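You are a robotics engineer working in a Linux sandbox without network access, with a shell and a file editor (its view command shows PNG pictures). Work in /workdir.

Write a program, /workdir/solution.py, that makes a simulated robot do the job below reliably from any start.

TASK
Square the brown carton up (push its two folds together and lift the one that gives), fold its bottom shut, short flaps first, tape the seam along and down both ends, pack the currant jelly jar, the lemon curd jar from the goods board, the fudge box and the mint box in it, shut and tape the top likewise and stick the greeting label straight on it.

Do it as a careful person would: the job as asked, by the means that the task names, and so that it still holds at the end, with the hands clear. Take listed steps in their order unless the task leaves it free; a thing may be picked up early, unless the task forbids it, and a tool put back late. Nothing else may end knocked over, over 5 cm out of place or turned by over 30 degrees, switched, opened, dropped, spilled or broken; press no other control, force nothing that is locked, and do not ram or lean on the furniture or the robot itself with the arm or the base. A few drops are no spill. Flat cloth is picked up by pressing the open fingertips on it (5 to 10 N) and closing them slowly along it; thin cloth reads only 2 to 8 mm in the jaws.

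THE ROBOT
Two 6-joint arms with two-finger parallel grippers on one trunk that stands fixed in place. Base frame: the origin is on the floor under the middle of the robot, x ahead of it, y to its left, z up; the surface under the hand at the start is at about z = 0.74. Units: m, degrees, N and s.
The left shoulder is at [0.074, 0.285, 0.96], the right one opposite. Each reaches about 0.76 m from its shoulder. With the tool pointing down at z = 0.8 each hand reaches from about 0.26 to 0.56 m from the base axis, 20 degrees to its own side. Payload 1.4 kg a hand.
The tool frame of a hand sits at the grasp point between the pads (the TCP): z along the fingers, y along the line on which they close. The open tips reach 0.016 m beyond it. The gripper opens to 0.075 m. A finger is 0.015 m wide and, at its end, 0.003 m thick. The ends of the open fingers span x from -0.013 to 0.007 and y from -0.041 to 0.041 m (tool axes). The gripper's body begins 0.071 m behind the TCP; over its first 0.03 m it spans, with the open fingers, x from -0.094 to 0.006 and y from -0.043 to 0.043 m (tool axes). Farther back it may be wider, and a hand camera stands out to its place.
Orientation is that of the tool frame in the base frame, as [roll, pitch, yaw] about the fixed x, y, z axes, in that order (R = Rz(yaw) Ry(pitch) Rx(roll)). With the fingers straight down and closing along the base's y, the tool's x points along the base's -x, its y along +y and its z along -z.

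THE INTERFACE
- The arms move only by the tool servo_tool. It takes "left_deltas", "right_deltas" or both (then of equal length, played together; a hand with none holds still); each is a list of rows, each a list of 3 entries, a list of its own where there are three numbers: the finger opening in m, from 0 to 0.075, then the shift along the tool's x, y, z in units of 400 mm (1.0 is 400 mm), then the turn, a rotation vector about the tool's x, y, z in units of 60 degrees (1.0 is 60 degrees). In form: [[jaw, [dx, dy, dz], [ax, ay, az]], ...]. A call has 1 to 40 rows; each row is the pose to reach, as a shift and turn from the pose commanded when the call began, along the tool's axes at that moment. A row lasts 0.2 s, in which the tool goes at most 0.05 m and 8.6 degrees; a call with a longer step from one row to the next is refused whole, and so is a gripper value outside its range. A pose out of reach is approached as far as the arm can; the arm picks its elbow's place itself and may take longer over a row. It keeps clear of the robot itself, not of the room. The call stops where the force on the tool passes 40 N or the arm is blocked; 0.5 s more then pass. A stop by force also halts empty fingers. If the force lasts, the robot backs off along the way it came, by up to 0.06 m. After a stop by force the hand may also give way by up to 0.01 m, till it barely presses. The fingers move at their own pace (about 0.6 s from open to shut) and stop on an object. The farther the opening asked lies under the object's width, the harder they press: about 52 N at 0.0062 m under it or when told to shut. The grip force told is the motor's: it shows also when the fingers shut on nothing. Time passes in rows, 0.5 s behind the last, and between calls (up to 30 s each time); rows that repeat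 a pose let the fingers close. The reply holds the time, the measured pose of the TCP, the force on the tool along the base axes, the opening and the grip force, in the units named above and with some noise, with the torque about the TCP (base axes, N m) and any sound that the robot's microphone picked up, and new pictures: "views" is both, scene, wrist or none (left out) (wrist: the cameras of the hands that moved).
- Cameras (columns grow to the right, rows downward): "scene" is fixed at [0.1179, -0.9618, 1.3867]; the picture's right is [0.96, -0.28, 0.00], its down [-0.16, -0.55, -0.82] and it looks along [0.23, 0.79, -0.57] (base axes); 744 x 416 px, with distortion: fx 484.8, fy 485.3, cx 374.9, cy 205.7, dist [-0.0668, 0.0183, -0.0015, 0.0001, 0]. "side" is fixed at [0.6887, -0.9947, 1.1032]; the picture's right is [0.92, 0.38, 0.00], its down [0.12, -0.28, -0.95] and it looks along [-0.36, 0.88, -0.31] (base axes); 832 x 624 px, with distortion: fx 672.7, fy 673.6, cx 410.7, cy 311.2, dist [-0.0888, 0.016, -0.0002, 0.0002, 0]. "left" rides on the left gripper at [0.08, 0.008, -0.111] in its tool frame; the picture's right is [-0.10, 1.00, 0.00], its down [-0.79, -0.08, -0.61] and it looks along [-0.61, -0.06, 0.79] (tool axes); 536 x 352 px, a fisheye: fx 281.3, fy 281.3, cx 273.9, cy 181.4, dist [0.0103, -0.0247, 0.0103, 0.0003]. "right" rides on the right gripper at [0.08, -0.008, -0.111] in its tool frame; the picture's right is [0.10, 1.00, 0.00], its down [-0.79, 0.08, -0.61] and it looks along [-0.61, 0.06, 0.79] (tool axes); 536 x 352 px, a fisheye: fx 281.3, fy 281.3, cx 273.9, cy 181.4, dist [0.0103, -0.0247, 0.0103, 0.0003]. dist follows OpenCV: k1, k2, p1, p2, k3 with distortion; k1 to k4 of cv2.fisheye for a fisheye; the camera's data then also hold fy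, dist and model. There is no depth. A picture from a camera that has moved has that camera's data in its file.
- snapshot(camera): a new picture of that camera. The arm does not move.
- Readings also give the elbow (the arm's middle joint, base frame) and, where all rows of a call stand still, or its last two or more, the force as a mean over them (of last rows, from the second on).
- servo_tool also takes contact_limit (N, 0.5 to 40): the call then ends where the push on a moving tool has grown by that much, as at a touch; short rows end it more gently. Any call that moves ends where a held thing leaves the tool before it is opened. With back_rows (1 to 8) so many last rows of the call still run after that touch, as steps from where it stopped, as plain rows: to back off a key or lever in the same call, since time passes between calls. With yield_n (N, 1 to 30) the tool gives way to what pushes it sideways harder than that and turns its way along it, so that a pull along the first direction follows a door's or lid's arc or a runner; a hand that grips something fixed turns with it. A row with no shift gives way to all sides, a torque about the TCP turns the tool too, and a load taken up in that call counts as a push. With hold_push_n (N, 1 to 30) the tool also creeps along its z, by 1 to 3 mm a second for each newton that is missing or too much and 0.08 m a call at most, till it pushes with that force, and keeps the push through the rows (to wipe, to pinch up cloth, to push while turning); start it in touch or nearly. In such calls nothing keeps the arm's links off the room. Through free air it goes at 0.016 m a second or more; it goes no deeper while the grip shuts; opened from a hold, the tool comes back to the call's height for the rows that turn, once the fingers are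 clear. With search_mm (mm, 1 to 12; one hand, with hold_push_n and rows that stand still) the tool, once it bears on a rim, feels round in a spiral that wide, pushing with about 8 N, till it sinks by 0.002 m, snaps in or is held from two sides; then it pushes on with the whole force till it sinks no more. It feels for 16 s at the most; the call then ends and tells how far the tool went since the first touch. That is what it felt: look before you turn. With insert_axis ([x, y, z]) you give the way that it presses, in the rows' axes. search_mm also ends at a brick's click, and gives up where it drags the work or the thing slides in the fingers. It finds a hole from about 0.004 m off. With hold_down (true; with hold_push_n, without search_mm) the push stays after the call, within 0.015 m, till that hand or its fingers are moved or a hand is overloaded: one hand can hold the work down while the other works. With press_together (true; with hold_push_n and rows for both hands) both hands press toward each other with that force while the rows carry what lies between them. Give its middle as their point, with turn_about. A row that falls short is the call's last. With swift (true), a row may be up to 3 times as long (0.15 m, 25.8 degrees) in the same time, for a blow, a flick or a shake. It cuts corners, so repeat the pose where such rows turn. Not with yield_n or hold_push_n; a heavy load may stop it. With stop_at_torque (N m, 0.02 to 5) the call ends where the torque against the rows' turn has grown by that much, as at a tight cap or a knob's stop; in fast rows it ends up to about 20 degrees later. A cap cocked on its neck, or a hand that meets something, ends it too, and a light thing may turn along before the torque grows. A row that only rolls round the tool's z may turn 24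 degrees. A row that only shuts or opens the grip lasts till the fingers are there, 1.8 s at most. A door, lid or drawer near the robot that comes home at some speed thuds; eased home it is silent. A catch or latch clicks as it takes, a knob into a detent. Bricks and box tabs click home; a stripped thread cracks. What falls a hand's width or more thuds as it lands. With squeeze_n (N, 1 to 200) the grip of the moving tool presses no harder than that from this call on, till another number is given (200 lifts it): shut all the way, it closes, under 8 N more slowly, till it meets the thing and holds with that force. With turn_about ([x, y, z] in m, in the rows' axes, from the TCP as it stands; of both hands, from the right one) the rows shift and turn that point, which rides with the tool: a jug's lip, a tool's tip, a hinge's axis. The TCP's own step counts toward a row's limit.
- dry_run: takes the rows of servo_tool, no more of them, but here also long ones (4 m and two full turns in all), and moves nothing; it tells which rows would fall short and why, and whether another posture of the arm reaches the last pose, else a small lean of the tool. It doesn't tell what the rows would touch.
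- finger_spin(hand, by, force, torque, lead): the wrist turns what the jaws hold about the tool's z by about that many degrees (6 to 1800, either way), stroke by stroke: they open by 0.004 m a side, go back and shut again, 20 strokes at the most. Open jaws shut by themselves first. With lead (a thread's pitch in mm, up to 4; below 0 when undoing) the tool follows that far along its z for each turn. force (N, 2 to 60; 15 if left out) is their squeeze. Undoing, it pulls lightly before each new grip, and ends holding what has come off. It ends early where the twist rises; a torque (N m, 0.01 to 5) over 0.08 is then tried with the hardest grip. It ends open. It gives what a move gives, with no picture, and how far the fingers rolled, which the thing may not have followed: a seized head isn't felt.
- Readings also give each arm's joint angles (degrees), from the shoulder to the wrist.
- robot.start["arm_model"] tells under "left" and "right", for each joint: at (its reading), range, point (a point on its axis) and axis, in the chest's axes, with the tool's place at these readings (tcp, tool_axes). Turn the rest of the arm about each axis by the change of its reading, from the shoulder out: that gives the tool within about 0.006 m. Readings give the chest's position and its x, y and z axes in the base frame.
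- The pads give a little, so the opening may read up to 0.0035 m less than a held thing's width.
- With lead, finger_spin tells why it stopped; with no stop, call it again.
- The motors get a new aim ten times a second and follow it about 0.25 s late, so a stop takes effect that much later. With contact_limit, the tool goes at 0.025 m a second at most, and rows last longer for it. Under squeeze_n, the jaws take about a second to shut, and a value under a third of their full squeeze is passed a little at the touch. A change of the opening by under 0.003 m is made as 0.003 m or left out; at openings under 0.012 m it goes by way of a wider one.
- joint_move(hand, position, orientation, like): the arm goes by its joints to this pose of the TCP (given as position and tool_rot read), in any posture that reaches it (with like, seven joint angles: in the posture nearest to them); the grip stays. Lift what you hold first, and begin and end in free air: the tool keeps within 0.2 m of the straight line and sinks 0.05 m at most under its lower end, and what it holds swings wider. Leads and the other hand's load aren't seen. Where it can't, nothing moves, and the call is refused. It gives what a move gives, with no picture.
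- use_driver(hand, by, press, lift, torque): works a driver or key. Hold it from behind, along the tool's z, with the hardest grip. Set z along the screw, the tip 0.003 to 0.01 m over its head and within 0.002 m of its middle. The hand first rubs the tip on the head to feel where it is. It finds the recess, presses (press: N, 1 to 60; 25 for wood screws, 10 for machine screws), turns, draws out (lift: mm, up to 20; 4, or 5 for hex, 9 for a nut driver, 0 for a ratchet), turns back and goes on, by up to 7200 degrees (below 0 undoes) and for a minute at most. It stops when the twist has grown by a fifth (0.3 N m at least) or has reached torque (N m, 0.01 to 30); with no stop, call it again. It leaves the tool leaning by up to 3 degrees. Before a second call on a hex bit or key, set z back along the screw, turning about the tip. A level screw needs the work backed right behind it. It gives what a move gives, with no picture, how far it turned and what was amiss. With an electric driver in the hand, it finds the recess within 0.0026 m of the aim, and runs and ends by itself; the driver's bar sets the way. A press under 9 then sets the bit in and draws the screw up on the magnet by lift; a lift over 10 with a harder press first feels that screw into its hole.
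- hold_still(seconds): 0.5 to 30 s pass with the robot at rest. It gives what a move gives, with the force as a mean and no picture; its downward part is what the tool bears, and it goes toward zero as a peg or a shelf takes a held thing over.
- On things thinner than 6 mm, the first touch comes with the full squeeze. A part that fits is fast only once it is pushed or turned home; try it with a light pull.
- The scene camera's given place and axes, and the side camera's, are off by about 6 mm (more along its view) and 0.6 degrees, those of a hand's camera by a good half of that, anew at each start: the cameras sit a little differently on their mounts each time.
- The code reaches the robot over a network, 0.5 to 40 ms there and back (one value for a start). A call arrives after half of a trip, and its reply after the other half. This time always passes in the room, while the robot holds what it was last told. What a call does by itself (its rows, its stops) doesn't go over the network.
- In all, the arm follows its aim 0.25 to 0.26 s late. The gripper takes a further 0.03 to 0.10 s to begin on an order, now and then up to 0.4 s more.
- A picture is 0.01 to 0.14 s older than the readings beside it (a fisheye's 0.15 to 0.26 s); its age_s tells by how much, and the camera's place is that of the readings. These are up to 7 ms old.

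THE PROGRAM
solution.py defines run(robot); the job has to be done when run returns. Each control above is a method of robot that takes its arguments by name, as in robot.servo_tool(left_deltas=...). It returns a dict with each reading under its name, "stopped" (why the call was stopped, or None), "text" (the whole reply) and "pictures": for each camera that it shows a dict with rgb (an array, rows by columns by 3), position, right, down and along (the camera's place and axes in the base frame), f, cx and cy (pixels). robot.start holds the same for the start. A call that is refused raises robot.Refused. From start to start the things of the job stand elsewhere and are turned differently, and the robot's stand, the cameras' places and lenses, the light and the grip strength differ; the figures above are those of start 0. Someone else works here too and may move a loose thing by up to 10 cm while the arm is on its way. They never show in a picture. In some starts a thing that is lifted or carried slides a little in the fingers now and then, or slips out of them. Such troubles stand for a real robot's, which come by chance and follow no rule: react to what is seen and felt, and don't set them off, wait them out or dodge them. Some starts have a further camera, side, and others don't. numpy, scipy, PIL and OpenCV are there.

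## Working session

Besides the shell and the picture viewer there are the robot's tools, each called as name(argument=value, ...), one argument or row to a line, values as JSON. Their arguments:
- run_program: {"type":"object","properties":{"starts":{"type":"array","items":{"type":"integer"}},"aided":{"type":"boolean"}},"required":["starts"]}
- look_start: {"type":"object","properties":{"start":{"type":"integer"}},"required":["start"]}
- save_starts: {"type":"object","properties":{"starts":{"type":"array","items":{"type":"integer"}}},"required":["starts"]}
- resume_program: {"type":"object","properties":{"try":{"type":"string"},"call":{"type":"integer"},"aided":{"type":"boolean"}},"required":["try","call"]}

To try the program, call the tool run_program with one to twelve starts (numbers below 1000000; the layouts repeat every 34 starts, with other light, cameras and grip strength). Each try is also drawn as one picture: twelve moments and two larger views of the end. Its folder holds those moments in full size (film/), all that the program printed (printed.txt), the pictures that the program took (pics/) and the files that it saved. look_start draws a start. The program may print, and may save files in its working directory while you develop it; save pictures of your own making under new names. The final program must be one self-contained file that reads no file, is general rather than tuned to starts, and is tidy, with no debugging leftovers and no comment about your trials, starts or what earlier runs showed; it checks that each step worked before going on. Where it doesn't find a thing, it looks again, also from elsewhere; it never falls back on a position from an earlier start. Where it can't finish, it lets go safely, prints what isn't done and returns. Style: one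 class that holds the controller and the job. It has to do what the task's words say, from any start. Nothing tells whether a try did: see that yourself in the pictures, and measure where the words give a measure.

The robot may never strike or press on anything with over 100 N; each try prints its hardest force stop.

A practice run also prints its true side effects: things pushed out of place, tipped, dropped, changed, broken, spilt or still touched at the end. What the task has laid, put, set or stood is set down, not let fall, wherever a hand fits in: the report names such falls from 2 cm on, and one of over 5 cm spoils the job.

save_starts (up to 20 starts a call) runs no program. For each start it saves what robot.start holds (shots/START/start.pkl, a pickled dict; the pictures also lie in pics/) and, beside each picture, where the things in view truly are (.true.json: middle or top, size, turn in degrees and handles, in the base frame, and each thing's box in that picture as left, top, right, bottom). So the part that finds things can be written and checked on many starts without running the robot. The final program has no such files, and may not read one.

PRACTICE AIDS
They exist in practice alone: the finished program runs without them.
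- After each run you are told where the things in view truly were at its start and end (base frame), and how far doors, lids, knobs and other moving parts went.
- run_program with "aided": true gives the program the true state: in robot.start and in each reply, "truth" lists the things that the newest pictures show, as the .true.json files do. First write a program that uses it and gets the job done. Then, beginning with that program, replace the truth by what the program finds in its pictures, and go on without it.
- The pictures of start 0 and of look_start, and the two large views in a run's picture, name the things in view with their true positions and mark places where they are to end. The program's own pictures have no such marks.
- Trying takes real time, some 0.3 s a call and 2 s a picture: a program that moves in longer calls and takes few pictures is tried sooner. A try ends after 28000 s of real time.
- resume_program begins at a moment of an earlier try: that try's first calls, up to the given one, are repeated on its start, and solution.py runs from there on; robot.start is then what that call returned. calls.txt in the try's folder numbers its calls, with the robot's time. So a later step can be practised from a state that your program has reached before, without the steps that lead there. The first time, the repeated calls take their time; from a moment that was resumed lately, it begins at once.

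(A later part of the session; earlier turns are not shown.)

```bash
cd /workdir; for r in 082_start39 082_start42 084_start39 086_start65 086_start78 087_start74 091_start71 091_start79 091_start75; do echo == $r; awk '/CK s2/{f=1} /fold_long/{if(f)exit} f' runs/$r/log.txt | grep -E "crease|fold\(|shove\(|carry\(|take_flap:15(86|7)" | cut -c1-150 | head -16; done
```

```text
== 082_start39
[92] 188s crease:1632 r[495 -252 912] e[-1 -2 -2] o27/6 r0 w2.5 
[93] 191s crease:1633 r[495 -250 913] e[-0 0 -1] o45/10 r1 w2.5 
[94] 193s crease:1638 r[431 -245 944] e[-1 -2 -2] o30/6 r1 w30.1 
[95] 198s crease:1639 r[471 -264 930] e[39 -21 42] o76/15 r13 w31.0 
[99] 216s crease:1642 r[432 -241 944] e[0 -0 0] o1/0 r0 w28.5 STOP None
[103] 223s fold(2) [401 -156 867] 134 err [-0 3 1] [0 -0 -0] shear 9/9 fit 0.73 bl36/37 bf0/-4
[108] 235s crease:1632 r[477 -232 915] e[1 1 1] o37/9 r1 w2.5 
[109] 237s crease:1633 r[477 -231 915] e[1 2 1] o41/9 r1 w2.5 
[110] 238s crease:1638 r[411 -222 939] e[-2 -0 -7] o25/6 r1 w29.8 
[111] 243s crease:1639 r[408 -221 882] e[-5 1 -6] o12/2 r1 w29.5 
[113] 260s crease:1642 r[406 -214 944] e[-2 1 -2] o6/1 r1 w29.5 
[117] 266s fold(2) [409 -155 867] 131 err [1 2 1] [0 -0 0] shear 2/3 fit 0.79 bl79/76 bf0/-4
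[123] 280s crease:1632 r[341 -72 914] e[1 1 -0] o28/6 r0 w2.5 
[124] 283s crease:1633 r[342 -75 914] e[3 -1 -0] o35/7 r1 w2.5 
[125] 285s crease:1638 r[358 -121 940] e[2 -2 -6] o23/5 r1 w29.8 
[126] 290s crease:1639 r[355 -124 881] e[-2 -6 -7] o18/4 r2 w29.5 
== 082_start42
[90] 192s crease:1632 r[529 -196 911] e[1 -3 -3] o30/7 r1 w2.5 
[91] 195s crease:1633 r[527 -194 912] e[-1 -1 -2] o47/10 r1 w2.5 
[92] 196s crease:1638 r[463 -190 945] e[-0 -3 -1] o33/7 r1 w30.1 
[93] 201s crease:1639 r[491 -206 928] e[27 -20 40] o71/13 r10 w31.8 
[95] 219s crease:1642 r[459 -182 951] e[0 -2 5] o4/1 r1 w29.5 
[99] 226s fold(2) [438 -104 867] 133 err [-6 1 1] [0 -0 -1] shear 4/5 fit 0.65 bl45/44
[113] 256s shove(2) [430 -148 867] 140 err [-5 -0 1] [0 -0 -0] shear 4/5 fit 0.65 bl45/42
[119] 270s crease:1632 r[512 -214 913] e[0 2 -1] o44/10 r1 w2.5 
[120] 272s crease:1633 r[511 -214 913] e[-1 3 -1] o44/9 r1 w2.7 
[121] 273s crease:1638 r[454 -205 935] e[-4 1 -11] o22/5 r2 w30.0 
[122] 278s crease:1639 r[453 -206 883] e[-6 1 -5] o15/2 r2 w29.5 
[124] 296s crease:1642 r[450 -201 946] e[-1 0 1] o4/1 r1 w29.7 
[128] 302s fold(2) [431 -148 867] 140 err [-5 1 1] [0 -0 0] shear 2/3 fit 0.78 bl88/87
[135] 318s crease:1632 r[350 -76 915] e[1 2 1] o33/7 r1 w2.5 
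[136] 321s crease:1633 r[353 -79 914] e[4 -0 -0] o36/7 r2 w2.5 
[137] 323s crease:1638 r[386 -112 942] e[2 -3 -4] o27/5 r1 w30.0 
== 084_start39
[77] 168s crease:1655 r[516 -233 912] e[0 0 -2] o29/7 r0 w2.5 
[78] 171s crease:1656 r[515 -233 913] e[-1 1 -1] o46/10 r1 w2.5 
[79] 173s crease:1661 r[452 -226 945] e[-1 -2 -1] o32/7 r1 w30.1 
[80] 177s crease:1662 r[487 -250 928] e[35 -26 40] o74/15 r12 w31.6 
[84] 196s crease:1665 r[448 -221 948] e[0 -0 -0] o0/0 r0 w28.8 STOP None
[88] 203s fold(2) [431 -140 867] 130 err [-1 1 1] [0 -0 -0] shear 4/5 fit 0.71 bl45/46
[93] 215s crease:1655 r[500 -221 914] e[1 1 0] o41/9 r0 w2.5 
[94] 216s crease:1656 r[499 -220 914] e[0 2 0] o42/8 r1 w2.5 
[95] 218s crease:1661 r[445 -201 937] e[-3 1 -9] o24/5 r1 w30.1 
[96] 223s crease:1662 r[443 -202 882] e[-5 1 -6] o14/2 r2 w29.5 
[98] 240s crease:1665 r[443 -195 946] e[-1 1 -0] o5/1 r1 w29.5 
[102] 246s fold(2) [431 -141 867] 130 err [-0 2 1] [0 -0 -0] shear 2/3 fit 0.95 bl87/86
[107] 257s crease:1655 r[361 -59 913] e[-1 1 -1] o24/5 r0 w2.5 
[108] 260s crease:1656 r[364 -61 913] e[1 -2 -1] o35/7 r1 w2.5 
[109] 261s crease:1661 r[380 -107 940] e[1 -2 -6] o25/5 r1 w30.1 
[110] 266s crease:1662 r[377 -111 881] e[-2 -7 -7] o19/3 r2 w29.5 
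== 086_start65
[75] 167s take_flap:1571 r[498 -226 965] e[-1 -0 -5] o6/1 r0 w2.6 
[76] 169s crease:1686 r[533 -196 909] e[-1 1 -5] o28/7 r0 w2.6 
[77] 172s crease:1687 r[534 -198 912] e[0 -1 -2] o49/10 r1 w2.6 
[78] 173s crease:1692 r[469 -195 942] e[-0 -5 -4] o33/7 r1 w30.1 
[79] 179s crease:1693 r[504 -215 929] e[34 -24 41] o75/15 r12 w31.9 
[83] 198s crease:1696 r[470 -190 945] e[-0 -0 0] o0/0 r0 w29.0 STOP None
[87] 204s fold(2) [441 -111 867] 137 err [-6 2 1] [0 -0 1] shear 6/7 fit 0.67 bl4/42
[92] 216s take_flap:1571 r[493 -200 969] e[-1 0 -1] o5/1 r0 w0.0 
[98] 224s fold(2) [441 -110 867] 137 err [-6 3 1] [0 -0 -0] shear 6/7 fit 0.72 bl41/42
[102] 234s take_flap:1571 r[460 -185 956] e[-1 0 -0] o5/1 r0 w2.6 
[103] 236s crease:1686 r[519 -183 914] e[1 1 0] o43/10 r0 w2.6 
[104] 237s crease:1687 r[518 -183 915] e[-0 1 1] o45/9 r1 w2.6 
[105] 238s crease:1692 r[451 -179 935] e[-3 -0 -11] o25/5 r2 w29.9 
[106] 243s crease:1693 r[447 -177 881] e[-7 2 -7] o17/2 r2 w29.7 
[108] 260s crease:1696 r[447 -172 942] e[-2 0 -4] o9/1 r1 w29.7 
[112] 266s fold(2) [443 -112 867] 137 err [-7 4 1] [0 -0 -1] shear 2/3 fit 0.85 bl90/90
== 086_start78
[76] 159s take_flap:1571 r[443 -287 968] e[-2 0 -2] o3/1 r0 w2.7 
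[77] 160s crease:1686 r[498 -265 911] e[-1 -2 -3] o31/7 r1 w2.7 
[78] 163s crease:1687 r[499 -263 913] e[0 1 -1] o44/9 r1 w2.7 
[79] 165s crease:1692 r[424 -250 945] e[-2 -4 -1] o30/6 r1 w30.0 
[80] 169s crease:1693 r[439 -264 922] e[13 -18 34] o59/11 r7 w32.1 
[82] 186s crease:1696 r[423 -241 950] e[-0 -2 5] o4/1 r1 w29.7 
[86] 194s fold(2) [438 -162 867] 115 err [-7 2 1] [-0 1 -1] shear 7/8 fit 0.52 bl47/48 bf0/-7
[100] 247s shove(2) [434 -185 867] 130 err [-7 2 1] [0 0 -1] shear 7/9 fit 0.59 bl47/48 bf0/-7
[104] 261s take_flap:1571 r[442 -257 952] e[-0 0 -0] o5/1 r0 w2.7 
[105] 262s crease:1686 r[504 -266 914] e[1 1 0] o43/10 r0 w2.7 
[106] 263s crease:1687 r[502 -265 914] e[-0 1 -0] o43/9 r0 w2.7 
[107] 265s crease:1692 r[435 -251 932] e[-5 2 -14] o20/4 r3 w30.0 
[108] 269s crease:1693 r[433 -250 881] e[-7 3 -7] o14/2 r2 w29.7 
[110] 287s crease:1696 r[434 -244 943] e[-1 2 -3] o7/1 r1 w29.7 
[114] 294s fold(2) [436 -183 867] 133 err [-6 1 1] [0 -0 1] shear 2/3 fit 0.72 bl75/77 bf0/-7
[120] 310s take_flap:1571 r[363 -105 968] e[-1 -0 -2] o2/0 r0 w2.4 
== 087_start74
[90] 198s take_flap:1573 r[462 -279 967] e[-1 -1 -3] o4/1 r0 w2.5 
[91] 199s crease:1691 r[498 -252 911] e[-0 -1 -3] o27/6 r0 w2.5 F[4 0 10] q[0 2 2 3 1 -0] 
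[92] 202s crease:1692 r[497 -250 912] e[-2 1 -2] o46/11 r1 w2.5 F[-1 -1 9] q[0 3 2 5 -5 0] 
[93] 204s crease:1697 r[433 -245 943] e[-2 -2 -3] o30/7 r1 w29.9 F[-0 -4 5] q[1 1 1 2 -5 1] 
[94] 209s crease:1698 r[472 -274 924] e[37 -31 36] o72/16 r13 w31.7 F[-2 -4 18] q[1 5 4 3 -9 3] 
[98] 228s crease:1701 r[430 -241 947] e[0 -0 0] o0/0 r0 w28.8 STOP None
[102] 234s fold(2) [411 -158 867] 132 err [-3 -2 1] [0 -0 0] shear 4/5 fit 0.81 bl45/45
[106] 245s take_flap:1573 r[435 -225 954] e[0 -0 0] o5/1 r0 w2.5 
[107] 247s crease:1691 r[484 -237 914] e[1 0 -0] o41/9 r1 w2.5 F[-3 0 7] q[-0 2 2 3 -7 0] 
[108] 248s crease:1692 r[483 -236 914] e[0 1 -0] o41/9 r1 w2.9 F[2 1 8] q[0 3 2 2 -7 1] 
[109] 249s crease:1697 r[426 -218 932] e[-5 2 -14] o17/4 r3 w29.9 F[-0 -4 3] q[0 1 1 0 -4 1] 
[110] 254s crease:1698 r[426 -219 883] e[-5 2 -5] o14/2 r2 w29.5 F[0 1 5] q[-0 1 1 -1 0 -1] 
[112] 272s crease:1701 r[424 -212 942] e[-2 2 -3] o8/1 r1 w29.5 
[116] 278s fold(2) [411 -159 867] 132 err [-2 -1 1] [0 -0 -0] shear 2/3 fit 1.03 bl79/78
[121] 290s take_flap:1573 r[327 -89 968] e[-1 0 -2] o1/0 r0 w2.5 
[122] 291s crease:1691 r[339 -79 912] e[-0 1 -2] o26/6 r0 w2.5 F[-0 1 7] q[-0 2 2 3 -0 -0] 
== 091_start71
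[79] 171s take_flap:1586 r[479 -282 967] e[-1 0 -3] o4/1 r1 w2.7 
[80] 172s crease:1704 r[514 -255 911] e[-1 0 -3] o26/6 r1 w2.7 F[-1 1 4] q[-0 2 2 3 1 0] 
[81] 175s crease:1705 r[515 -255 913] e[-1 0 -1] o49/11 r1 w2.7 F[0 -0 9] q[1 3 2 4 -4 0] 
[82] 176s crease:1710 r[451 -250 943] e[-1 -4 -3] o32/7 r1 w30.2 F[-1 -4 5] q[1 2 1 3 -5 2] 
[83] 181s crease:1711 r[482 -273 921] e[29 -26 33] o64/14 r11 w33.2 F[-1 -3 17] q[1 5 3 2 -7 3] 
[85] 199s crease:1714 r[447 -240 952] e[-1 -1 6] o3/1 r1 w29.7 
[89] 206s fold(2) [437 -165 867] 131 err [3 -0 1] [0 -0 -0] shear 4/4 fit 0.67 bl51/51
[94] 219s take_flap:1586 r[457 -229 948] e[-1 -0 -1] o4/1 r0 w2.7 
[95] 220s crease:1704 r[507 -246 914] e[-0 0 -0] o42/10 r0 w2.7 F[-1 -1 8] q[-0 2 2 3 -7 0] 
[96] 221s crease:1705 r[507 -246 913] e[-1 -0 -1] o42/9 r0 w2.7 F[-4 -3 7] q[0 2 2 2 -7 0] 
[97] 223s crease:1710 r[450 -225 929] e[-6 3 -17] o16/3 r3 w30.0 F[-0 -4 1] q[0 1 0 1 -3 1] 
[98] 228s crease:1711 r[448 -225 882] e[-8 3 -6] o14/1 r2 w29.7 F[-0 1 4] q[-0 1 1 -1 0 -1] 
[100] 245s crease:1714 r[450 -219 945] e[-1 2 -1] o5/1 r1 w29.7 
[104] 251s fold(2) [439 -165 867] 131 err [5 1 1] [0 -0 -0] shear 4/3 fit 0.64 bl78/78
[108] 261s take_flap:1586 r[356 -93 969] e[-1 1 -1] o2/0 r0 w2.7 
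[109] 263s crease:1704 r[368 -84 913] e[-0 0 -1] o24/5 r0 w2.7 F[0 -0 5] q[0 1 2 2 0 0] 
== 091_start79
[156] 289s take_flap:1586 r[426 -301 969] e[-1 0 -1] o2/0 r0 w2.5 
[157] 290s crease:1704 r[483 -281 913] e[-1 -0 -1] o31/7 r0 w2.5 F[3 -0 7] q[-0 2 2 4 1 0] 
[158] 293s crease:1705 r[484 -278 915] e[1 3 1] o43/9 r1 w2.5 F[-0 -0 12] q[0 3 2 1 -7 1] 
[159] 295s crease:1710 r[411 -259 947] e[-1 -2 1] o30/7 r1 w30.1 F[0 -3 6] q[0 2 1 -1 -7 2] 
[160] 299s crease:1711 r[408 -255 884] e[-4 3 -4] o15/3 r1 w29.5 F[-1 1 6] q[-1 1 1 -0 -1 0] 
[162] 316s crease:1714 r[408 -247 944] e[-1 2 -2] o7/1 r0 w29.5 
[166] 324s fold(2) [435 -184 867] 117 err [-3 -3 1] [-0 -0 0] shear 4/4 fit 0.74 bl75/76 bf0/-8
[179] 360s shove(2) [424 -208 867] 127 err [-3 -3 1] [-0 -0 0] shear 4/4 fit 0.56 bl75/76 bf0/-8
[183] 372s take_flap:1586 r[347 -131 967] e[-1 1 -3] o3/1 r0 w2.5 
[184] 374s crease:1704 r[358 -124 911] e[-2 -0 -3] o22/5 r0 w2.5 F[2 2 8] q[-0 1 1 3 -0 -0] 
[185] 376s crease:1705 r[360 -123 913] e[0 0 -1] o35/7 r1 w2.5 F[-6 2 6] q[-0 3 -0 -3 6 -3] 
[186] 378s crease:1710 r[371 -169 943] e[-2 1 -3] o26/7 r1 w30.1 F[1 1 5] q[-0 0 0 -3 6 -1] 
[187] 383s crease:1711 r[369 -172 882] e[-3 -2 -6] o19/4 r1 w29.5 F[2 -1 4] q[0 1 1 1 -1 1] 
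[189] 401s crease:1714 r[376 -177 943] e[-1 0 -3] o7/1 r0 w29.5 
[193] 408s fold(2) [422 -207 867] 126 err [-3 -3 1] [0 -0 0] shear 2/3 fit 0.79 br81/81 bl75/76 bf0/-8
== 091_start75
[76] 168s take_flap:1586 r[501 -241 969] e[-0 -1 -1] o2/0 r0 w2.5 
[77] 170s crease:1704 r[538 -215 913] e[-0 -2 -1] o33/7 r0 w2.5 F[-2 0 7] q[0 2 2 3 1 0] 
[78] 172s crease:1705 r[538 -214 915] e[-0 -1 1] o51/10 r1 w2.5 F[0 -2 9] q[1 3 3 3 -5 0] 
[79] 174s crease:1710 r[473 -208 945] e[-1 -5 -1] o35/7 r2 w30.1 F[-2 -4 5] q[1 2 1 2 -6 2] 
[80] 179s crease:1711 r[470 -203 881] e[-5 0 -7] o15/2 r2 w29.5 F[-1 1 4] q[-0 2 1 -1 -0 -1] 
[82] 196s crease:1714 r[469 -195 947] e[-1 1 1] o1/0 r0 w29.5 
[86] 204s fold(2) [464 -137 867] 138 err [0 2 1] [0 -0 1] shear 2/3 fit 0.61 bl79/78
[90] 215s take_flap:1586 r[384 -66 968] e[-1 -1 -2] o2/1 r1 w2.5 
[91] 216s crease:1704 r[385 -67 913] e[0 -2 -1] o32/7 r1 w2.5 F[3 3 9] q[0 1 2 3 0 0] 
[92] 219s crease:1705 r[385 -66 914] e[1 -1 -0] o40/7 r1 w2.5 F[-7 1 5] q[-0 2 0 -3 6 -2] 
[93] 220s crease:1710 r[420 -101 939] e[3 -4 -7] o27/5 r1 w29.8 F[-2 1 5] q[-0 2 0 -2 4 -2] 
[94] 225s crease:1711 r[417 -100 884] e[-0 -4 -4] o22/4 r1 w29.5 F[1 -1 4] q[0 1 1 2 -0 0] 
[96] 243s crease:1714 r[423 -103 943] e[-0 -1 -2] o7/1 r1 w29.5 
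[100] 249s fold(2) [465 -134 867] 138 err [-1 2 1] [0 -0 -0] shear 2/3 fit 0.92 bl79/78 br79/79
```

```bash
cd /workdir; grep -h -E "pin_and_swing\(" runs/09[01]*/log.txt runs/08[4-7]*/log.txt | cut -c1-120
```

```text
[58] 115s pin_and_swing(2) [464 -237 816] -99 err [-4 2 -1] [-0 0 1] shear 15/14 fit 0.65 
[57] 111s pin_and_swing(2) [473 -206 815] -101 err [-0 2 -0] [0 -0 0] shear 17/17 fit 0.69 
[70] 142s pin_and_swing(2) [509 -211 816] -85 err [-2 3 0] [0 -0 1] shear 15/16 fit 0.56 
[69] 134s pin_and_swing(2) [426 -216 816] -113 err [3 -1 -0] [0 -0 1] shear 15/15 fit 0.57 
[58] 114s pin_and_swing(2) [477 -177 816] -86 err [4 -2 0] [0 0 0] shear 15/16 fit 0.68 
[58] 114s pin_and_swing(2) [533 -145 815] -99 err [-1 2 -0] [-0 0 0] shear 17/18 fit 0.59 
[66] 127s pin_and_swing(2) [521 -232 746] -78 err [-2 -5 -0] [0 0 1] shear 88/88 fit 0.56 
[109] 197s pin_and_swing(5) [537 -241 775] -96 err [-3 -3 1] [0 0 0] shear 65/66 fit 0.63 
[135] 239s pin_and_swing(2) [545 -209 814] -99 err [-3 -5 -0] [-0 -0 0] shear 20/20 fit 0.63 
[64] 123s pin_and_swing(2) [491 -279 746] -83 err [-4 1 -0] [-0 -0 -0] shear 88/88 fit 0.46 
[93] 174s pin_and_swing(2) [490 -225 815] -84 err [-3 1 -0] [-0 0 1] shear 17/17 fit 0.55 
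[50] 99s pin_and_swing(2) [464 -270 746] -105 err [-5 5 -0] [-0 -0 0] shear 88/88 fit 0.51 
[80] 150s pin_and_swing(2) [478 -222 815] -105 err [-5 4 0] [0 0 0] shear 18/18 fit 0.64 
[58] 113s pin_and_swing(2) [471 -209 814] -102 err [-0 2 -0] [-0 0 0] shear 19/19 fit 0.60 
[71] 136s pin_and_swing(2) [487 -90 815] -91 err [-7 -1 -0] [0 0 -0] shear 17/17 fit 0.59 
[70] 139s pin_and_swing(2) [449 -293 816] -113 err [-4 -3 0] [0 0 1] shear 15/16 fit 0.58 
[91] 179s pin_and_swing(2) [454 -80 815] -132 err [-2 0 -0] [0 0 -0] shear 17/16 fit 0.59 
[57] 111s pin_and_swing(2) [523 -125 815] -98 err [-6 3 0] [-0 0 -0] shear 17/18 fit 0.60 
[70] 138s pin_and_swing(2) [433 -291 817] -113 err [2 -4 0] [0 0 -0] shear 13/14 fit 0.49 
[58] 114s pin_and_swing(2) [555 -242 815] -118 err [-6 2 -0] [0 0 0] shear 17/17 fit 0.67 
[63] 126s pin_and_swing(2) [481 -247 746] -97 err [-3 6 -0] [-0 0 -0] shear 88/88 fit 0.49 
[140] 310s pin_and_swing(2) [470 -243 746] -87 err [-2 4 -0] [-0 -0 0] shear 88/88 fit 0.48 
[187] 406s pin_and_swing(2) [494 -252 746] -92 err [-2 6 -0] [-0 -0 -0] shear 88/88 fit 0.51 
[258] 562s pin_and_swing(2) [582 -239 746] -85 err [-2 4 -0] [0 -0 -0] shear 88/88 fit 0.60 
[320] 680s pin_and_swing(2) [465 -223 816] -84 err [-2 3 -0] [-0 -0 0] shear 15/15 fit 0.60 
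[58] 114s pin_and_swing(2) [476 -179 815] -86 err [3 -1 -0] [-0 0 0] shear 17/17 fit 0.67 
[66] 127s pin_and_swing(2) [413 -257 746] -115 err [5 -2 -0] [0 0 -0] shear 88/88 fit 0.52 
[94] 175s pin_and_swing(2) [442 -211 816] -115 err [5 -2 -0] [-0 -0 0] shear 15/15 fit 0.63 
[71] 143s pin_and_swing(2) [424 -202 816] -111 err [-4 -3 -0] [-0 0 0] shear 15/15 fit 0.53 
```

```bash
cd /workdir; grep -v -E "lookout|rest:|^   " runs/091_start75/log.txt | awk '/CK s5/{f=1} /CK s11/{exit} f' | cut -c1-170 | grep -v -E "take_flap|leave|poise|gauge" | head -150; cat runs/091_start75/printed.txt | tail -30 | cut -c1-200
```

```text
[308] 704s real 796 cpu 107 CK s5
[310] 715s reach_for:1235 r[407 91 856] e[-0 3 4] o6/1 r1 w75.0 
[313] 719s confirm currant jelly jar 1 fit 0.62 moved[1 -1] err[-1 2] 0
[314] 721s grasp:1594 r[409 89 797] e[0 2 5] o10/1 r1 w75.0 
[316] 725s grasp:1596 r[408 88 794] e[-1 1 2] o1/0 r0 w53.3 
[317] 727s lift:1885 r[408 86 843] e[-1 -1 -3] o20/2 r0 w53.3 
[318] 730s lower_in:2248 r[473 -232 982] e[-0 -2 -1] o12/3 r1 w53.3 
[320] 734s lower_in(1) [446 -194 793] 130 err [-1 4 0] [-0 0 -1] shear 2/1 fit 0.65 
[321] 736s lower_in:2254 r[486 -253 883] e[-0 1 2] o9/1 r0 w53.3 
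[322] 738s lower_in:2256 r[485 -254 805] e[-0 -0 2] o4/1 r0 w53.3 
[323] 740s lower_in:2257 r[486 -254 793] e[0 -0 5] o5/1 r0 w53.3 
[324] 741s lower_in:2263 r[486 -254 793] e[0 -0 5] o10/1 r0 w53.3 
[325] 743s lower_in:2264 r[486 -254 794] e[0 0 6] o11/1 r0 w61.4 
[326] 746s lower_in:2266 r[473 -230 962] e[0 -0 -2] o3/0 r0 w61.4 
[329] 752s confirm currant jelly jar 1 fit 0.65 moved[0 -1] err[0 2] 0
[329] 752s found currant jelly jar [486 -255] err [0 2] 0
[333] 758s pack(2) [446 -195 793] 130 err [-1 3 0] [-0 0 -1] shear 2/1 fit 0.63 
[333] 758s real 845 cpu 110 CK s6
[334] 764s reach_for:1235 l[391 187 850] e[-2 2 -2] o3/1 r1 w75.0 
[337] 768s confirm lemon curd jar 1 fit 0.89 moved[0 -1] err[-1 2] 0
[338] 770s grasp:1594 l[393 173 793] e[0 -0 1] o4/0 r0 w75.0 
[339] 772s grasp:1596 l[393 173 793] e[-0 0 0] o3/0 r0 w53.0 
[340] 774s lift:1885 l[393 173 831] e[-0 0 -1] o13/2 r0 w53.0 
[341] 779s put_down:1892 l[365 -2 834] e[1 1 1] o5/1 r0 w53.0 
[342] 780s put_down:1893 l[365 -3 816] e[0 -0 1] o2/0 r0 w53.0 
[343] 781s put_down:1895 l[365 -2 787] e[0 0 1] o2/0 r0 w53.0 
[344] 782s put_down:1897 l[364 -2 785] e[-1 1 1] o9/1 r0 w53.0 F[0 -1 4] q[0 1 1 -1 0 0] 
[348] 792s reach_for:1235 r[362 -7 842] e[-1 -2 -2] o3/0 r0 w74.7 
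[350] 794s confirm lemon curd jar 1 fit 0.66 moved[-1 1] err[-1 2] 0
[351] 796s grasp:1594 r[363 -4 785] e[0 -0 1] o7/1 r0 w74.7 
[352] 798s grasp:1596 r[361 -5 783] e[-1 -1 -1] o4/0 r0 w53.3 
[353] 800s lift:1885 r[362 -4 882] e[-0 -0 -4] o15/2 r1 w53.3 
[354] 803s lower_in:2248 r[434 -214 982] e[-1 0 -1] o10/2 r1 w53.3 
[356] 808s lower_in(1) [444 -194 793] 130 err [-3 4 0] [-0 0 -0] shear 2/1 fit 0.60 
[357] 812s lower_in:2254 r[421 -228 882] e[-0 0 1] o3/0 r0 w53.3 
[358] 814s lower_in:2256 r[421 -229 805] e[-0 -0 2] o2/0 r0 w53.3 
[359] 815s lower_in:2257 r[422 -229 790] e[0 -0 2] o3/0 r0 w53.3 
[360] 816s lower_in:2263 r[422 -229 790] e[0 0 2] o7/1 r0 w53.3 
[361] 818s lower_in:2264 r[422 -228 790] e[1 0 2] o7/1 r0 w61.4 
[362] 821s lower_in:2266 r[434 -215 963] e[-1 -1 -0] o5/1 r0 w61.4 
[365] 828s confirm lemon curd jar 1 fit 0.59 moved[-3 5] err[-4 4] -0
[365] 828s found lemon curd jar [418 -224] err [-4 4] 0
[369] 835s pack(2) [446 -195 793] 130 err [-1 3 0] [-0 0 -0] shear 2/1 fit 0.67 
[369] 835s real 917 cpu 118 CK s7
[370] 838s reach_for:1235 l[495 104 837] e[1 2 1] o6/1 r0 w75.0 
[371] 838s confirm fudge box 1 fit 1.31 moved[1 -0] err[-1 3] -1
[372] 840s grasp:1594 l[504 105 778] e[-0 1 0] o6/0 r0 w75.0 
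[373] 843s grasp:1596 l[503 106 774] e[-2 2 -4] o2/0 r1 w49.9 
[374] 844s lift:1885 l[504 105 811] e[-1 1 -6] o15/2 r1 w49.9 
[375] 850s put_down:1892 l[360 -5 812] e[-1 1 -5] o9/1 r1 w49.9 
[376] 850s put_down:1893 l[360 -7 799] e[-1 -1 0] o4/0 r0 w49.9 
[377] 852s put_down:1895 l[360 -6 771] e[-1 0 -1] o3/0 r0 w49.9 
[378] 853s put_down:1897 l[359 -5 766] e[-2 1 -3] o5/1 r0 w49.9 F[1 -1 2] q[0 1 0 -0 -0 -0] 
[382] 866s reach_for:1235 r[350 -11 829] e[-1 1 0] o5/1 r0 w75.0 
[383] 866s confirm fudge box 1 fit 0.91 moved[-4 1] err[-1 2] 0
[384] 868s grasp:1594 r[347 -12 770] e[1 -1 1] o7/1 r0 w75.0 
[385] 871s grasp:1596 r[346 -12 767] e[-0 -1 -2] o4/1 r0 w49.9 
[386] 873s lift:1885 r[346 -13 891] e[-0 -2 -4] o11/2 r1 w49.9 
[387] 877s lower_in:2248 r[431 -149 970] e[-1 -0 -4] o7/2 r1 w49.9 
[389] 884s lower_in(1) [444 -198 793] 130 err [-4 0 0] [-0 0 -0] shear 2/1 fit 0.58 
[391] 893s lower_in:2254 r[419 -118 871] e[-2 -2 -1] o5/1 r1 w49.9 
[394] 899s lower_in:2256 r[419 -117 794] e[-2 -0 -1] o3/1 r0 w49.9 
[395] 901s lower_in:2257 r[421 -111 789] e[-0 6 10] o12/1 r2 w49.9 
[396] 902s lower_in:2263 r[419 -112 788] e[-2 5 9] o14/2 r2 w49.9 
[397] 904s lower_in:2264 r[418 -110 790] e[-3 6 11] o15/2 r2 w57.7 
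[398] 907s lower_in:2266 r[432 -148 956] e[-0 1 2] o3/0 r0 w57.7 
[401] 909s confirm fudge box 1 fit 0.87 moved[-5 6] err[-0 3] 0
[401] 909s found fudge box [432 -116] err [-0 3] 0
[405] 917s pack(2) [448 -195 793] 130 err [1 3 0] [-0 0 -1] shear 2/1 fit 0.53 
[405] 917s real 1005 cpu 129 CK s8
[406] 926s reach_for:1235 l[479 192 838] e[-0 -0 1] o3/1 r0 w75.0 
[407] 926s confirm mint box 1 fit 1.28 moved[1 -0] err[-0 3] -1
[408] 928s grasp:1594 l[490 194 778] e[-1 1 1] o6/1 r0 w75.0 
[409] 931s grasp:1596 l[489 193 776] e[-1 0 -1] o4/0 r0 w49.6 
[410] 932s lift:1885 l[488 194 813] e[-2 1 -4] o12/1 r1 w49.6 
[411] 934s put_down:1892 l[364 -2 813] e[-2 2 -4] o8/1 r1 w49.6 
[412] 935s put_down:1893 l[363 -3 798] e[-3 0 -1] o3/0 r0 w49.6 
[413] 937s put_down:1895 l[365 -4 772] e[-0 -1 1] o4/0 r0 w49.6 
[414] 938s put_down:1897 l[364 -3 769] e[-1 1 -1] o8/1 r0 w49.6 F[1 0 3] q[0 1 1 -1 0 0] 
[418] 948s reach_for:1235 r[357 -8 831] e[-1 0 2] o7/1 r0 w75.0 
[419] 948s confirm mint box 1 fit 1.04 moved[-1 0] err[-1 2] 1
[420] 950s grasp:1594 r[357 -8 770] e[0 0 1] o7/1 r0 w75.0 
[421] 953s grasp:1596 r[354 -10 767] e[-2 -2 -2] o3/1 r1 w49.6 
[422] 955s lift:1885 r[356 -9 891] e[-1 -1 -4] o11/1 r1 w49.6 
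[423] 959s lower_in:2248 r[414 -172 971] e[-0 -0 -2] o5/2 r1 w49.6 
[425] 964s lower_in(1) [446 -195 793] 131 err [-1 3 0] [-0 0 0] shear 2/1 fit 0.58 
[427] 971s lower_in:2254 r[384 -160 872] e[-0 -0 1] o1/0 r0 w49.6 
[428] 973s lower_in:2256 r[383 -159 794] e[-1 0 1] o5/1 r0 w49.6 
[429] 974s lower_in:2257 r[388 -157 785] e[4 2 6] o12/2 r1 w49.6 
[430] 976s lower_in:2263 r[388 -157 784] e[4 2 6] o13/2 r1 w49.6 
[431] 977s lower_in:2264 r[387 -159 785] e[2 1 7] o13/1 r1 w57.7 
[432] 980s lower_in:2266 r[414 -171 952] e[-0 1 -1] o3/1 r0 w57.7 
[435] 982s confirm mint box 1 fit 1.01 moved[7 1] err[-1 1] 1
[435] 982s found mint box [390 -168] err [-1 1] 1
[439] 989s pack(2) [447 -195 793] 131 err [-1 3 0] [-0 0 -0] shear 2/1 fit 0.67 
[439] 989s real 1072 cpu 135 CK s9
[445] 1004s crease:1704 r[516 -278 836] e[-0 -2 -4] o19/4 r0 w2.5 F[5 1 6] q[0 2 1 1 -0 -0] 
[446] 1007s crease:1705 r[517 -279 839] e[1 -3 -1] o46/9 r0 w2.5 F[2 -2 8] q[1 2 2 3 -6 1] 
[447] 1008s crease:1710 r[472 -252 863] e[-2 0 -9] o32/6 r2 w30.1 F[2 -2 5] q[1 1 1 3 -4 1] 
[448] 1012s crease:1711 r[471 -251 831] e[1 -3 3] o36/6 r1 w29.8 F[0 1 9] q[-0 2 2 2 -2 0] 
[450] 1029s crease:1714 r[468 -248 870] e[-1 -1 -2] o7/1 r1 w29.5 
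[454] 1036s fold(2) [444 -194 793] 131 err [-1 4 0] [-0 -0 -0] shear 2/2 fit 0.74 tl63/63
[459] 1047s crease:1704 r[374 -114 839] e[0 -0 -1] o38/7 r0 w2.5 F[1 0 10] q[0 2 2 3 0 0] 
[460] 1050s crease:1705 r[373 -114 840] e[-0 -1 0] o37/7 r1 w2.5 F[-7 2 9] q[-0 2 -0 -4 6 -2] 
[461] 1051s crease:1710 r[405 -149 866] e[0 -2 -6] o22/5 r1 w29.8 F[2 1 3] q[-0 1 0 -2 5 -1] 
[462] 1056s crease:1711 r[401 -151 811] e[-4 -4 -3] o33/6 r1 w29.5 F[1 -1 6] q[0 2 1 2 -1 0] 
[464] 1074s crease:1714 r[409 -154 870] e[-1 -0 -1] o6/1 r0 w29.5 
[468] 1082s fold(2) [444 -196 793] 132 err [-1 2 0] [-0 -0 0] shear 2/2 fit 0.63 tl63/63 tr78/78
[469] 1086s fold_long:1757 r[431 -211 886] e[-0 1 1] o4/1 r0 w74.7 
[470] 1088s fold_long:1760 r[428 -209 836] e[-1 -0 2] o15/2 r0 w74.7 F[1 -1 5] q[0 1 1 -0 0 0] 
[474] 1097s fold_long:1771 l[460 -98 845] e[0 0 1] o53/9 r0 w2.5 F[0 -0 3] q[-0 2 1 6 -0 0] 
[475] 1100s fold_long:1772 l[459 -98 845] e[-1 0 0] o44/8 r2 w2.5 F[-3 6 7] q[0 2 0 5 0 -0] 
[476] 1102s fold_long:1774 r[403 -231 940] e[-1 1 1] o4/1 r0 w74.7 
[477] 1104s fold_long:1776 l[458 -98 845] e[-1 0 1] o43/8 r4 w2.8 F[-3 8 12] q[0 3 -0 4 0 -2] 
[479] 1121s fold_long:1778 l[459 -97 844] e[-0 1 -1] o1/1 r0 w2.5 
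[485] 1129s fold(2) [445 -195 793] 132 err [-1 3 0] [-0 0 0] shear 2/2 fit 0.73 tl84/84 tr84/88 tb42/41
[490] 1142s fold_long:1771 l[349 -205 845] e[-1 -1 1] o51/9 r1 w2.5 F[0 -1 7] q[-0 2 2 5 -0 -0] 
[491] 1145s fold_long:1772 l[348 -203 845] e[-1 1 1] o50/8 r1 w2.5 F[-2 1 7] q[-0 3 2 4 1 0] 
[492] 1147s fold_long:1776 l[386 -203 898] e[37 0 54] o92/19 r13 w5.0 F[-2 8 18] q[2 6 2 9 -2 3] 
[494] 1164s fold_long:1778 l[348 -208 848] e[-1 -4 4] o3/2 r2 w2.5 
[500] 1173s fold(2) [439 -204 793] 125 err [-1 3 0] [0 -0 0] shear 2/1 fit 0.67 tl84/85 tr84/87 tf27/27 tb42/41
[507] 1188s fold_long:1771 l[345 -203 849] e[2 -2 5] o49/9 r1 w2.5 F[-1 2 6] q[0 2 1 6 1 -1] 
[508] 1190s fold_long:1772 l[346 -202 848] e[3 -1 4] o48/8 r1 w2.5 F[-1 2 8] q[-0 2 1 5 0 -0] 
[509] 1192s fold_long:1776 l[347 -201 846] e[4 1 1] o37/7 r1 w2.5 F[-2 1 6] q[0 2 1 4 -0 -1] 
[511] 1209s fold_long:1778 l[347 -202 847] e[4 -0 3] o5/1 r1 w2.5 
[517] 1219s fold(2) [440 -203 793] 126 err [-1 3 1] [0 -0 0] shear 2/1 fit 0.60 tl84/87 tr84/87 tf45/44 tb42/41
[517] 1219s real 1315 cpu 148 CK s10
[518] 1223s pinch:2117 l[365 -99 773] e[0 0 0] o3/1 r0 w0.0 
[519] 1232s pinch:2117 r[512 -306 774] e[-2 1 1] o5/1 r0 w0.0 
[522] 1237s pinch:2119 l[376 -113 773] e[0 1 0] o3/0 r0 w0.0 r[503 -294 770] e[-1 -2 -3] o8/1 r0 w0.0 
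[523] 1239s pinch:2120 l[376 -112 772] e[0 2 -0] o55/10 r1 w0.0 F[-5 9 2] q[0 -0 -2 -8 1 1] r[503 -293 769] e[-1 -0 -3] o32/7 r0 w0.0 F[-2 -3 -1] q[2 0 1 6 -1 -1] 
[524] 1240s pinch:2124 l[377 -113 773] e[3 -0 -0] o51/9 r1 w0.0 F[-0 3 -1] q[1 -2 -1 -7 1 1] r[511 -288 770] e[1 -3 -3] o34/8 r1 w0.0 F[-3 -4 -0] q[2 1 -1 7 -2 -2] 
[525] 1241s pinch:2124 l[376 -113 772] e[3 -1 -1] o55/10 r1 w0.0 F[-1 2 -2] q[0 -2 -1 -6 1 1] r[519 -282 770] e[2 -4 -3] o35/8 r2 w0.0 F[-3 -3 -0] q[2 1 -0 7 -2 -2] 
[526] 1242s pinch:2126 l[373 -110 769] e[-0 2 -4] o6/1 r0 w0.0 r[519 -283 771] e[1 -5 -2] o6/1 r1 w0.0 
[527] 1243s pinch:2127 l[359 -96 768] e[-2 2 -4] o7/1 r1 w0.0 r[529 -292 775] e[0 -0 3] o4/0 r1 w0.0 
[531] 1253s shove(2) [448 -198 793] 131 err [-1 3 0] [0 -0 0] shear 2/1 fit 0.64 tl84/87 tr84/87 tf45/44 tb42/41
[533] 1264s reach_for:1235 r[348 -578 814] e[-0 -1 1] o4/0 r0 w50.2 
[534] 1264s confirm tape gun 1 fit 0.97 moved[-2 -0] err[0 5] 1
[535] 1266s grasp:1594 r[354 -570 755] e[-2 0 1] o6/1 r0 w50.2 
[536] 1267s grasp:1596 r[354 -570 754] e[-2 0 -1] o5/1 r0 w21.7 
[538] 1270s lift:1885 r[356 -570 893] e[-1 0 -2] o26/5 r0 w21.7 
[539] 1274s tack:2011 l[400 -146 927] e[-1 -1 1] o3/0 r0 w74.4 
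[540] 1276s tack:2013 l[402 -146 873] e[1 -1 7] o63/10 r1 w74.4 F[-2 2 7] q[0 3 2 5 -0 0] 
[541] 1279s tack:2015 l[404 -150 857] e[2 -5 9] o83/14 r2 w26.4 F[-1 1 8] q[-0 3 2 8 -0 0] 
[542] 1285s tack:2020 r[512 -251 1075] e[-1 -0 2] o34/9 r0 w21.7 
[544] 1286s tack:2020 r[513 -271 883] e[1 -1 3] o33/8 r0 w21.7 
[545] 1288s tape_along:1986 r[511 -270 861] e[-0 1 2] o33/8 r1 w21.7 
[546] 1289s tape_along:1986 l[402 -148 853] e[1 -3 5] o79/13 r1 w26.4 F[-0 2 8] q[0 3 2 7 -0 0] r[510 -269 858] e[-1 2 -1] o3/1 r0 w21.7 F[-3 0 -1] q[0 0 0 -1 -0 -1] rip 
[547] 1291s tape_along:1988 l[402 -149 853] e[0 -4 5] o82/14 r1 w26.4 F[2 -1 7] q[-0 3 2 8 -0 0] r[512 -269 859] e[0 1 0] o30/7 r0 w21.7 F[-0 -1 4] q[0 1 1 3 -0 1] 
[548] 1296s tape_along:1989 r[447 -196 859] e[-1 1 -0] o27/6 r0 w21.7 F[4 -1 4] q[0 0 1 4 -0 1] rip rip rip 
[29] 37s flat [522 -195 746] -98 err [-0 3 -0] [-0 0 0] shear 88/88 fit 0.00 
[58] 114s pin_and_swing(2) [533 -145 815] -99 err [-1 2 -0] [-0 0 0] shear 17/18 fit 0.59 
[72] 155s carry(2) [456 -145 867] 140 err [-1 3 1] [0 -0 0] shear 14/15 fit 0.68 
[147] 378s shove(2) [439 -157 867] 138 err [-0 3 1] [0 -0 0] shear 2/2 fit 0.55 bl84/88 br84/88 bf44/40 bb44/45
[176] 439s gauge n276 hub [2 1 -5] turn 3.0 roller [2 1 -10] truth centre[-1 3 1] handle[-129 -22 28]
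[209] 491s gauge n276 hub [-1 1 -2] turn 1.0 roller [-1 1 -3] truth centre[-1 2 2] handle[-127 -23 28]
[239] 546s gauge n276 hub [7 -1 3] turn -2.0 roller [7 -1 7] truth centre[-1 0 0] handle[-129 -22 29]
[249] 570s tape(2) [440 -157 867] 138 err [1 3 1] [0 -0 1] shear 2/1 fit 0.50 bl90/90 br90/90 bf90/90 bb90/90
[263] 599s shove(2) [445 -183 867] 120 err [-2 2 1] [0 -0 0] shear 2/1 fit 0.54 bl90/90 br90/90 bf90/90 bb90/90
[279] 633s turn_over(2) [477 -166 818] 120 err [-1 3 -0] [0 -0 -0] shear 2/1 fit 0.68 
[295] 660s turn_over(2) [503 -149 793] 119 err [-2 3 0] [-0 0 -0] shear 2/1 fit 0.58 
[308] 704s shove(2) [446 -196 793] 130 err [-1 2 -0] [-0 0 0] shear 2/1 fit 0.65 
[329] 752s found currant jelly jar [486 -255] err [0 2] 0
[365] 828s found lemon curd jar [418 -224] err [-4 4] 0
[401] 909s found fudge box [432 -116] err [-0 3] 0
[435] 982s found mint box [390 -168] err [-1 1] 1
[531] 1253s shove(2) [448 -198 793] 131 err [-1 3 0] [0 -0 0] shear 2/1 fit 0.64 tl84/87 tr84/87 tf45/44 tb42/41
[574] 1335s gauge n284 hub [-1 1 -2] turn 1.0 roller [-1 1 -3] truth centre[-0 3 2] handle[-126 -22 29]
[604] 1390s gauge n284 hub [1 -1 2] turn -1.0 roller [1 -1 3] truth centre[-1 1 0] handle[-128 -23 30]
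[619] 1417s tape(5) [447 -198 793] 131 err [-2 3 1] [-0 -0 -0] shear 2/1 fit 0.56 tl90/90 tr90/90 tf90/90 tb90/90
[677] 1513s found tape gun [610 -456] err [3 6] 1
```

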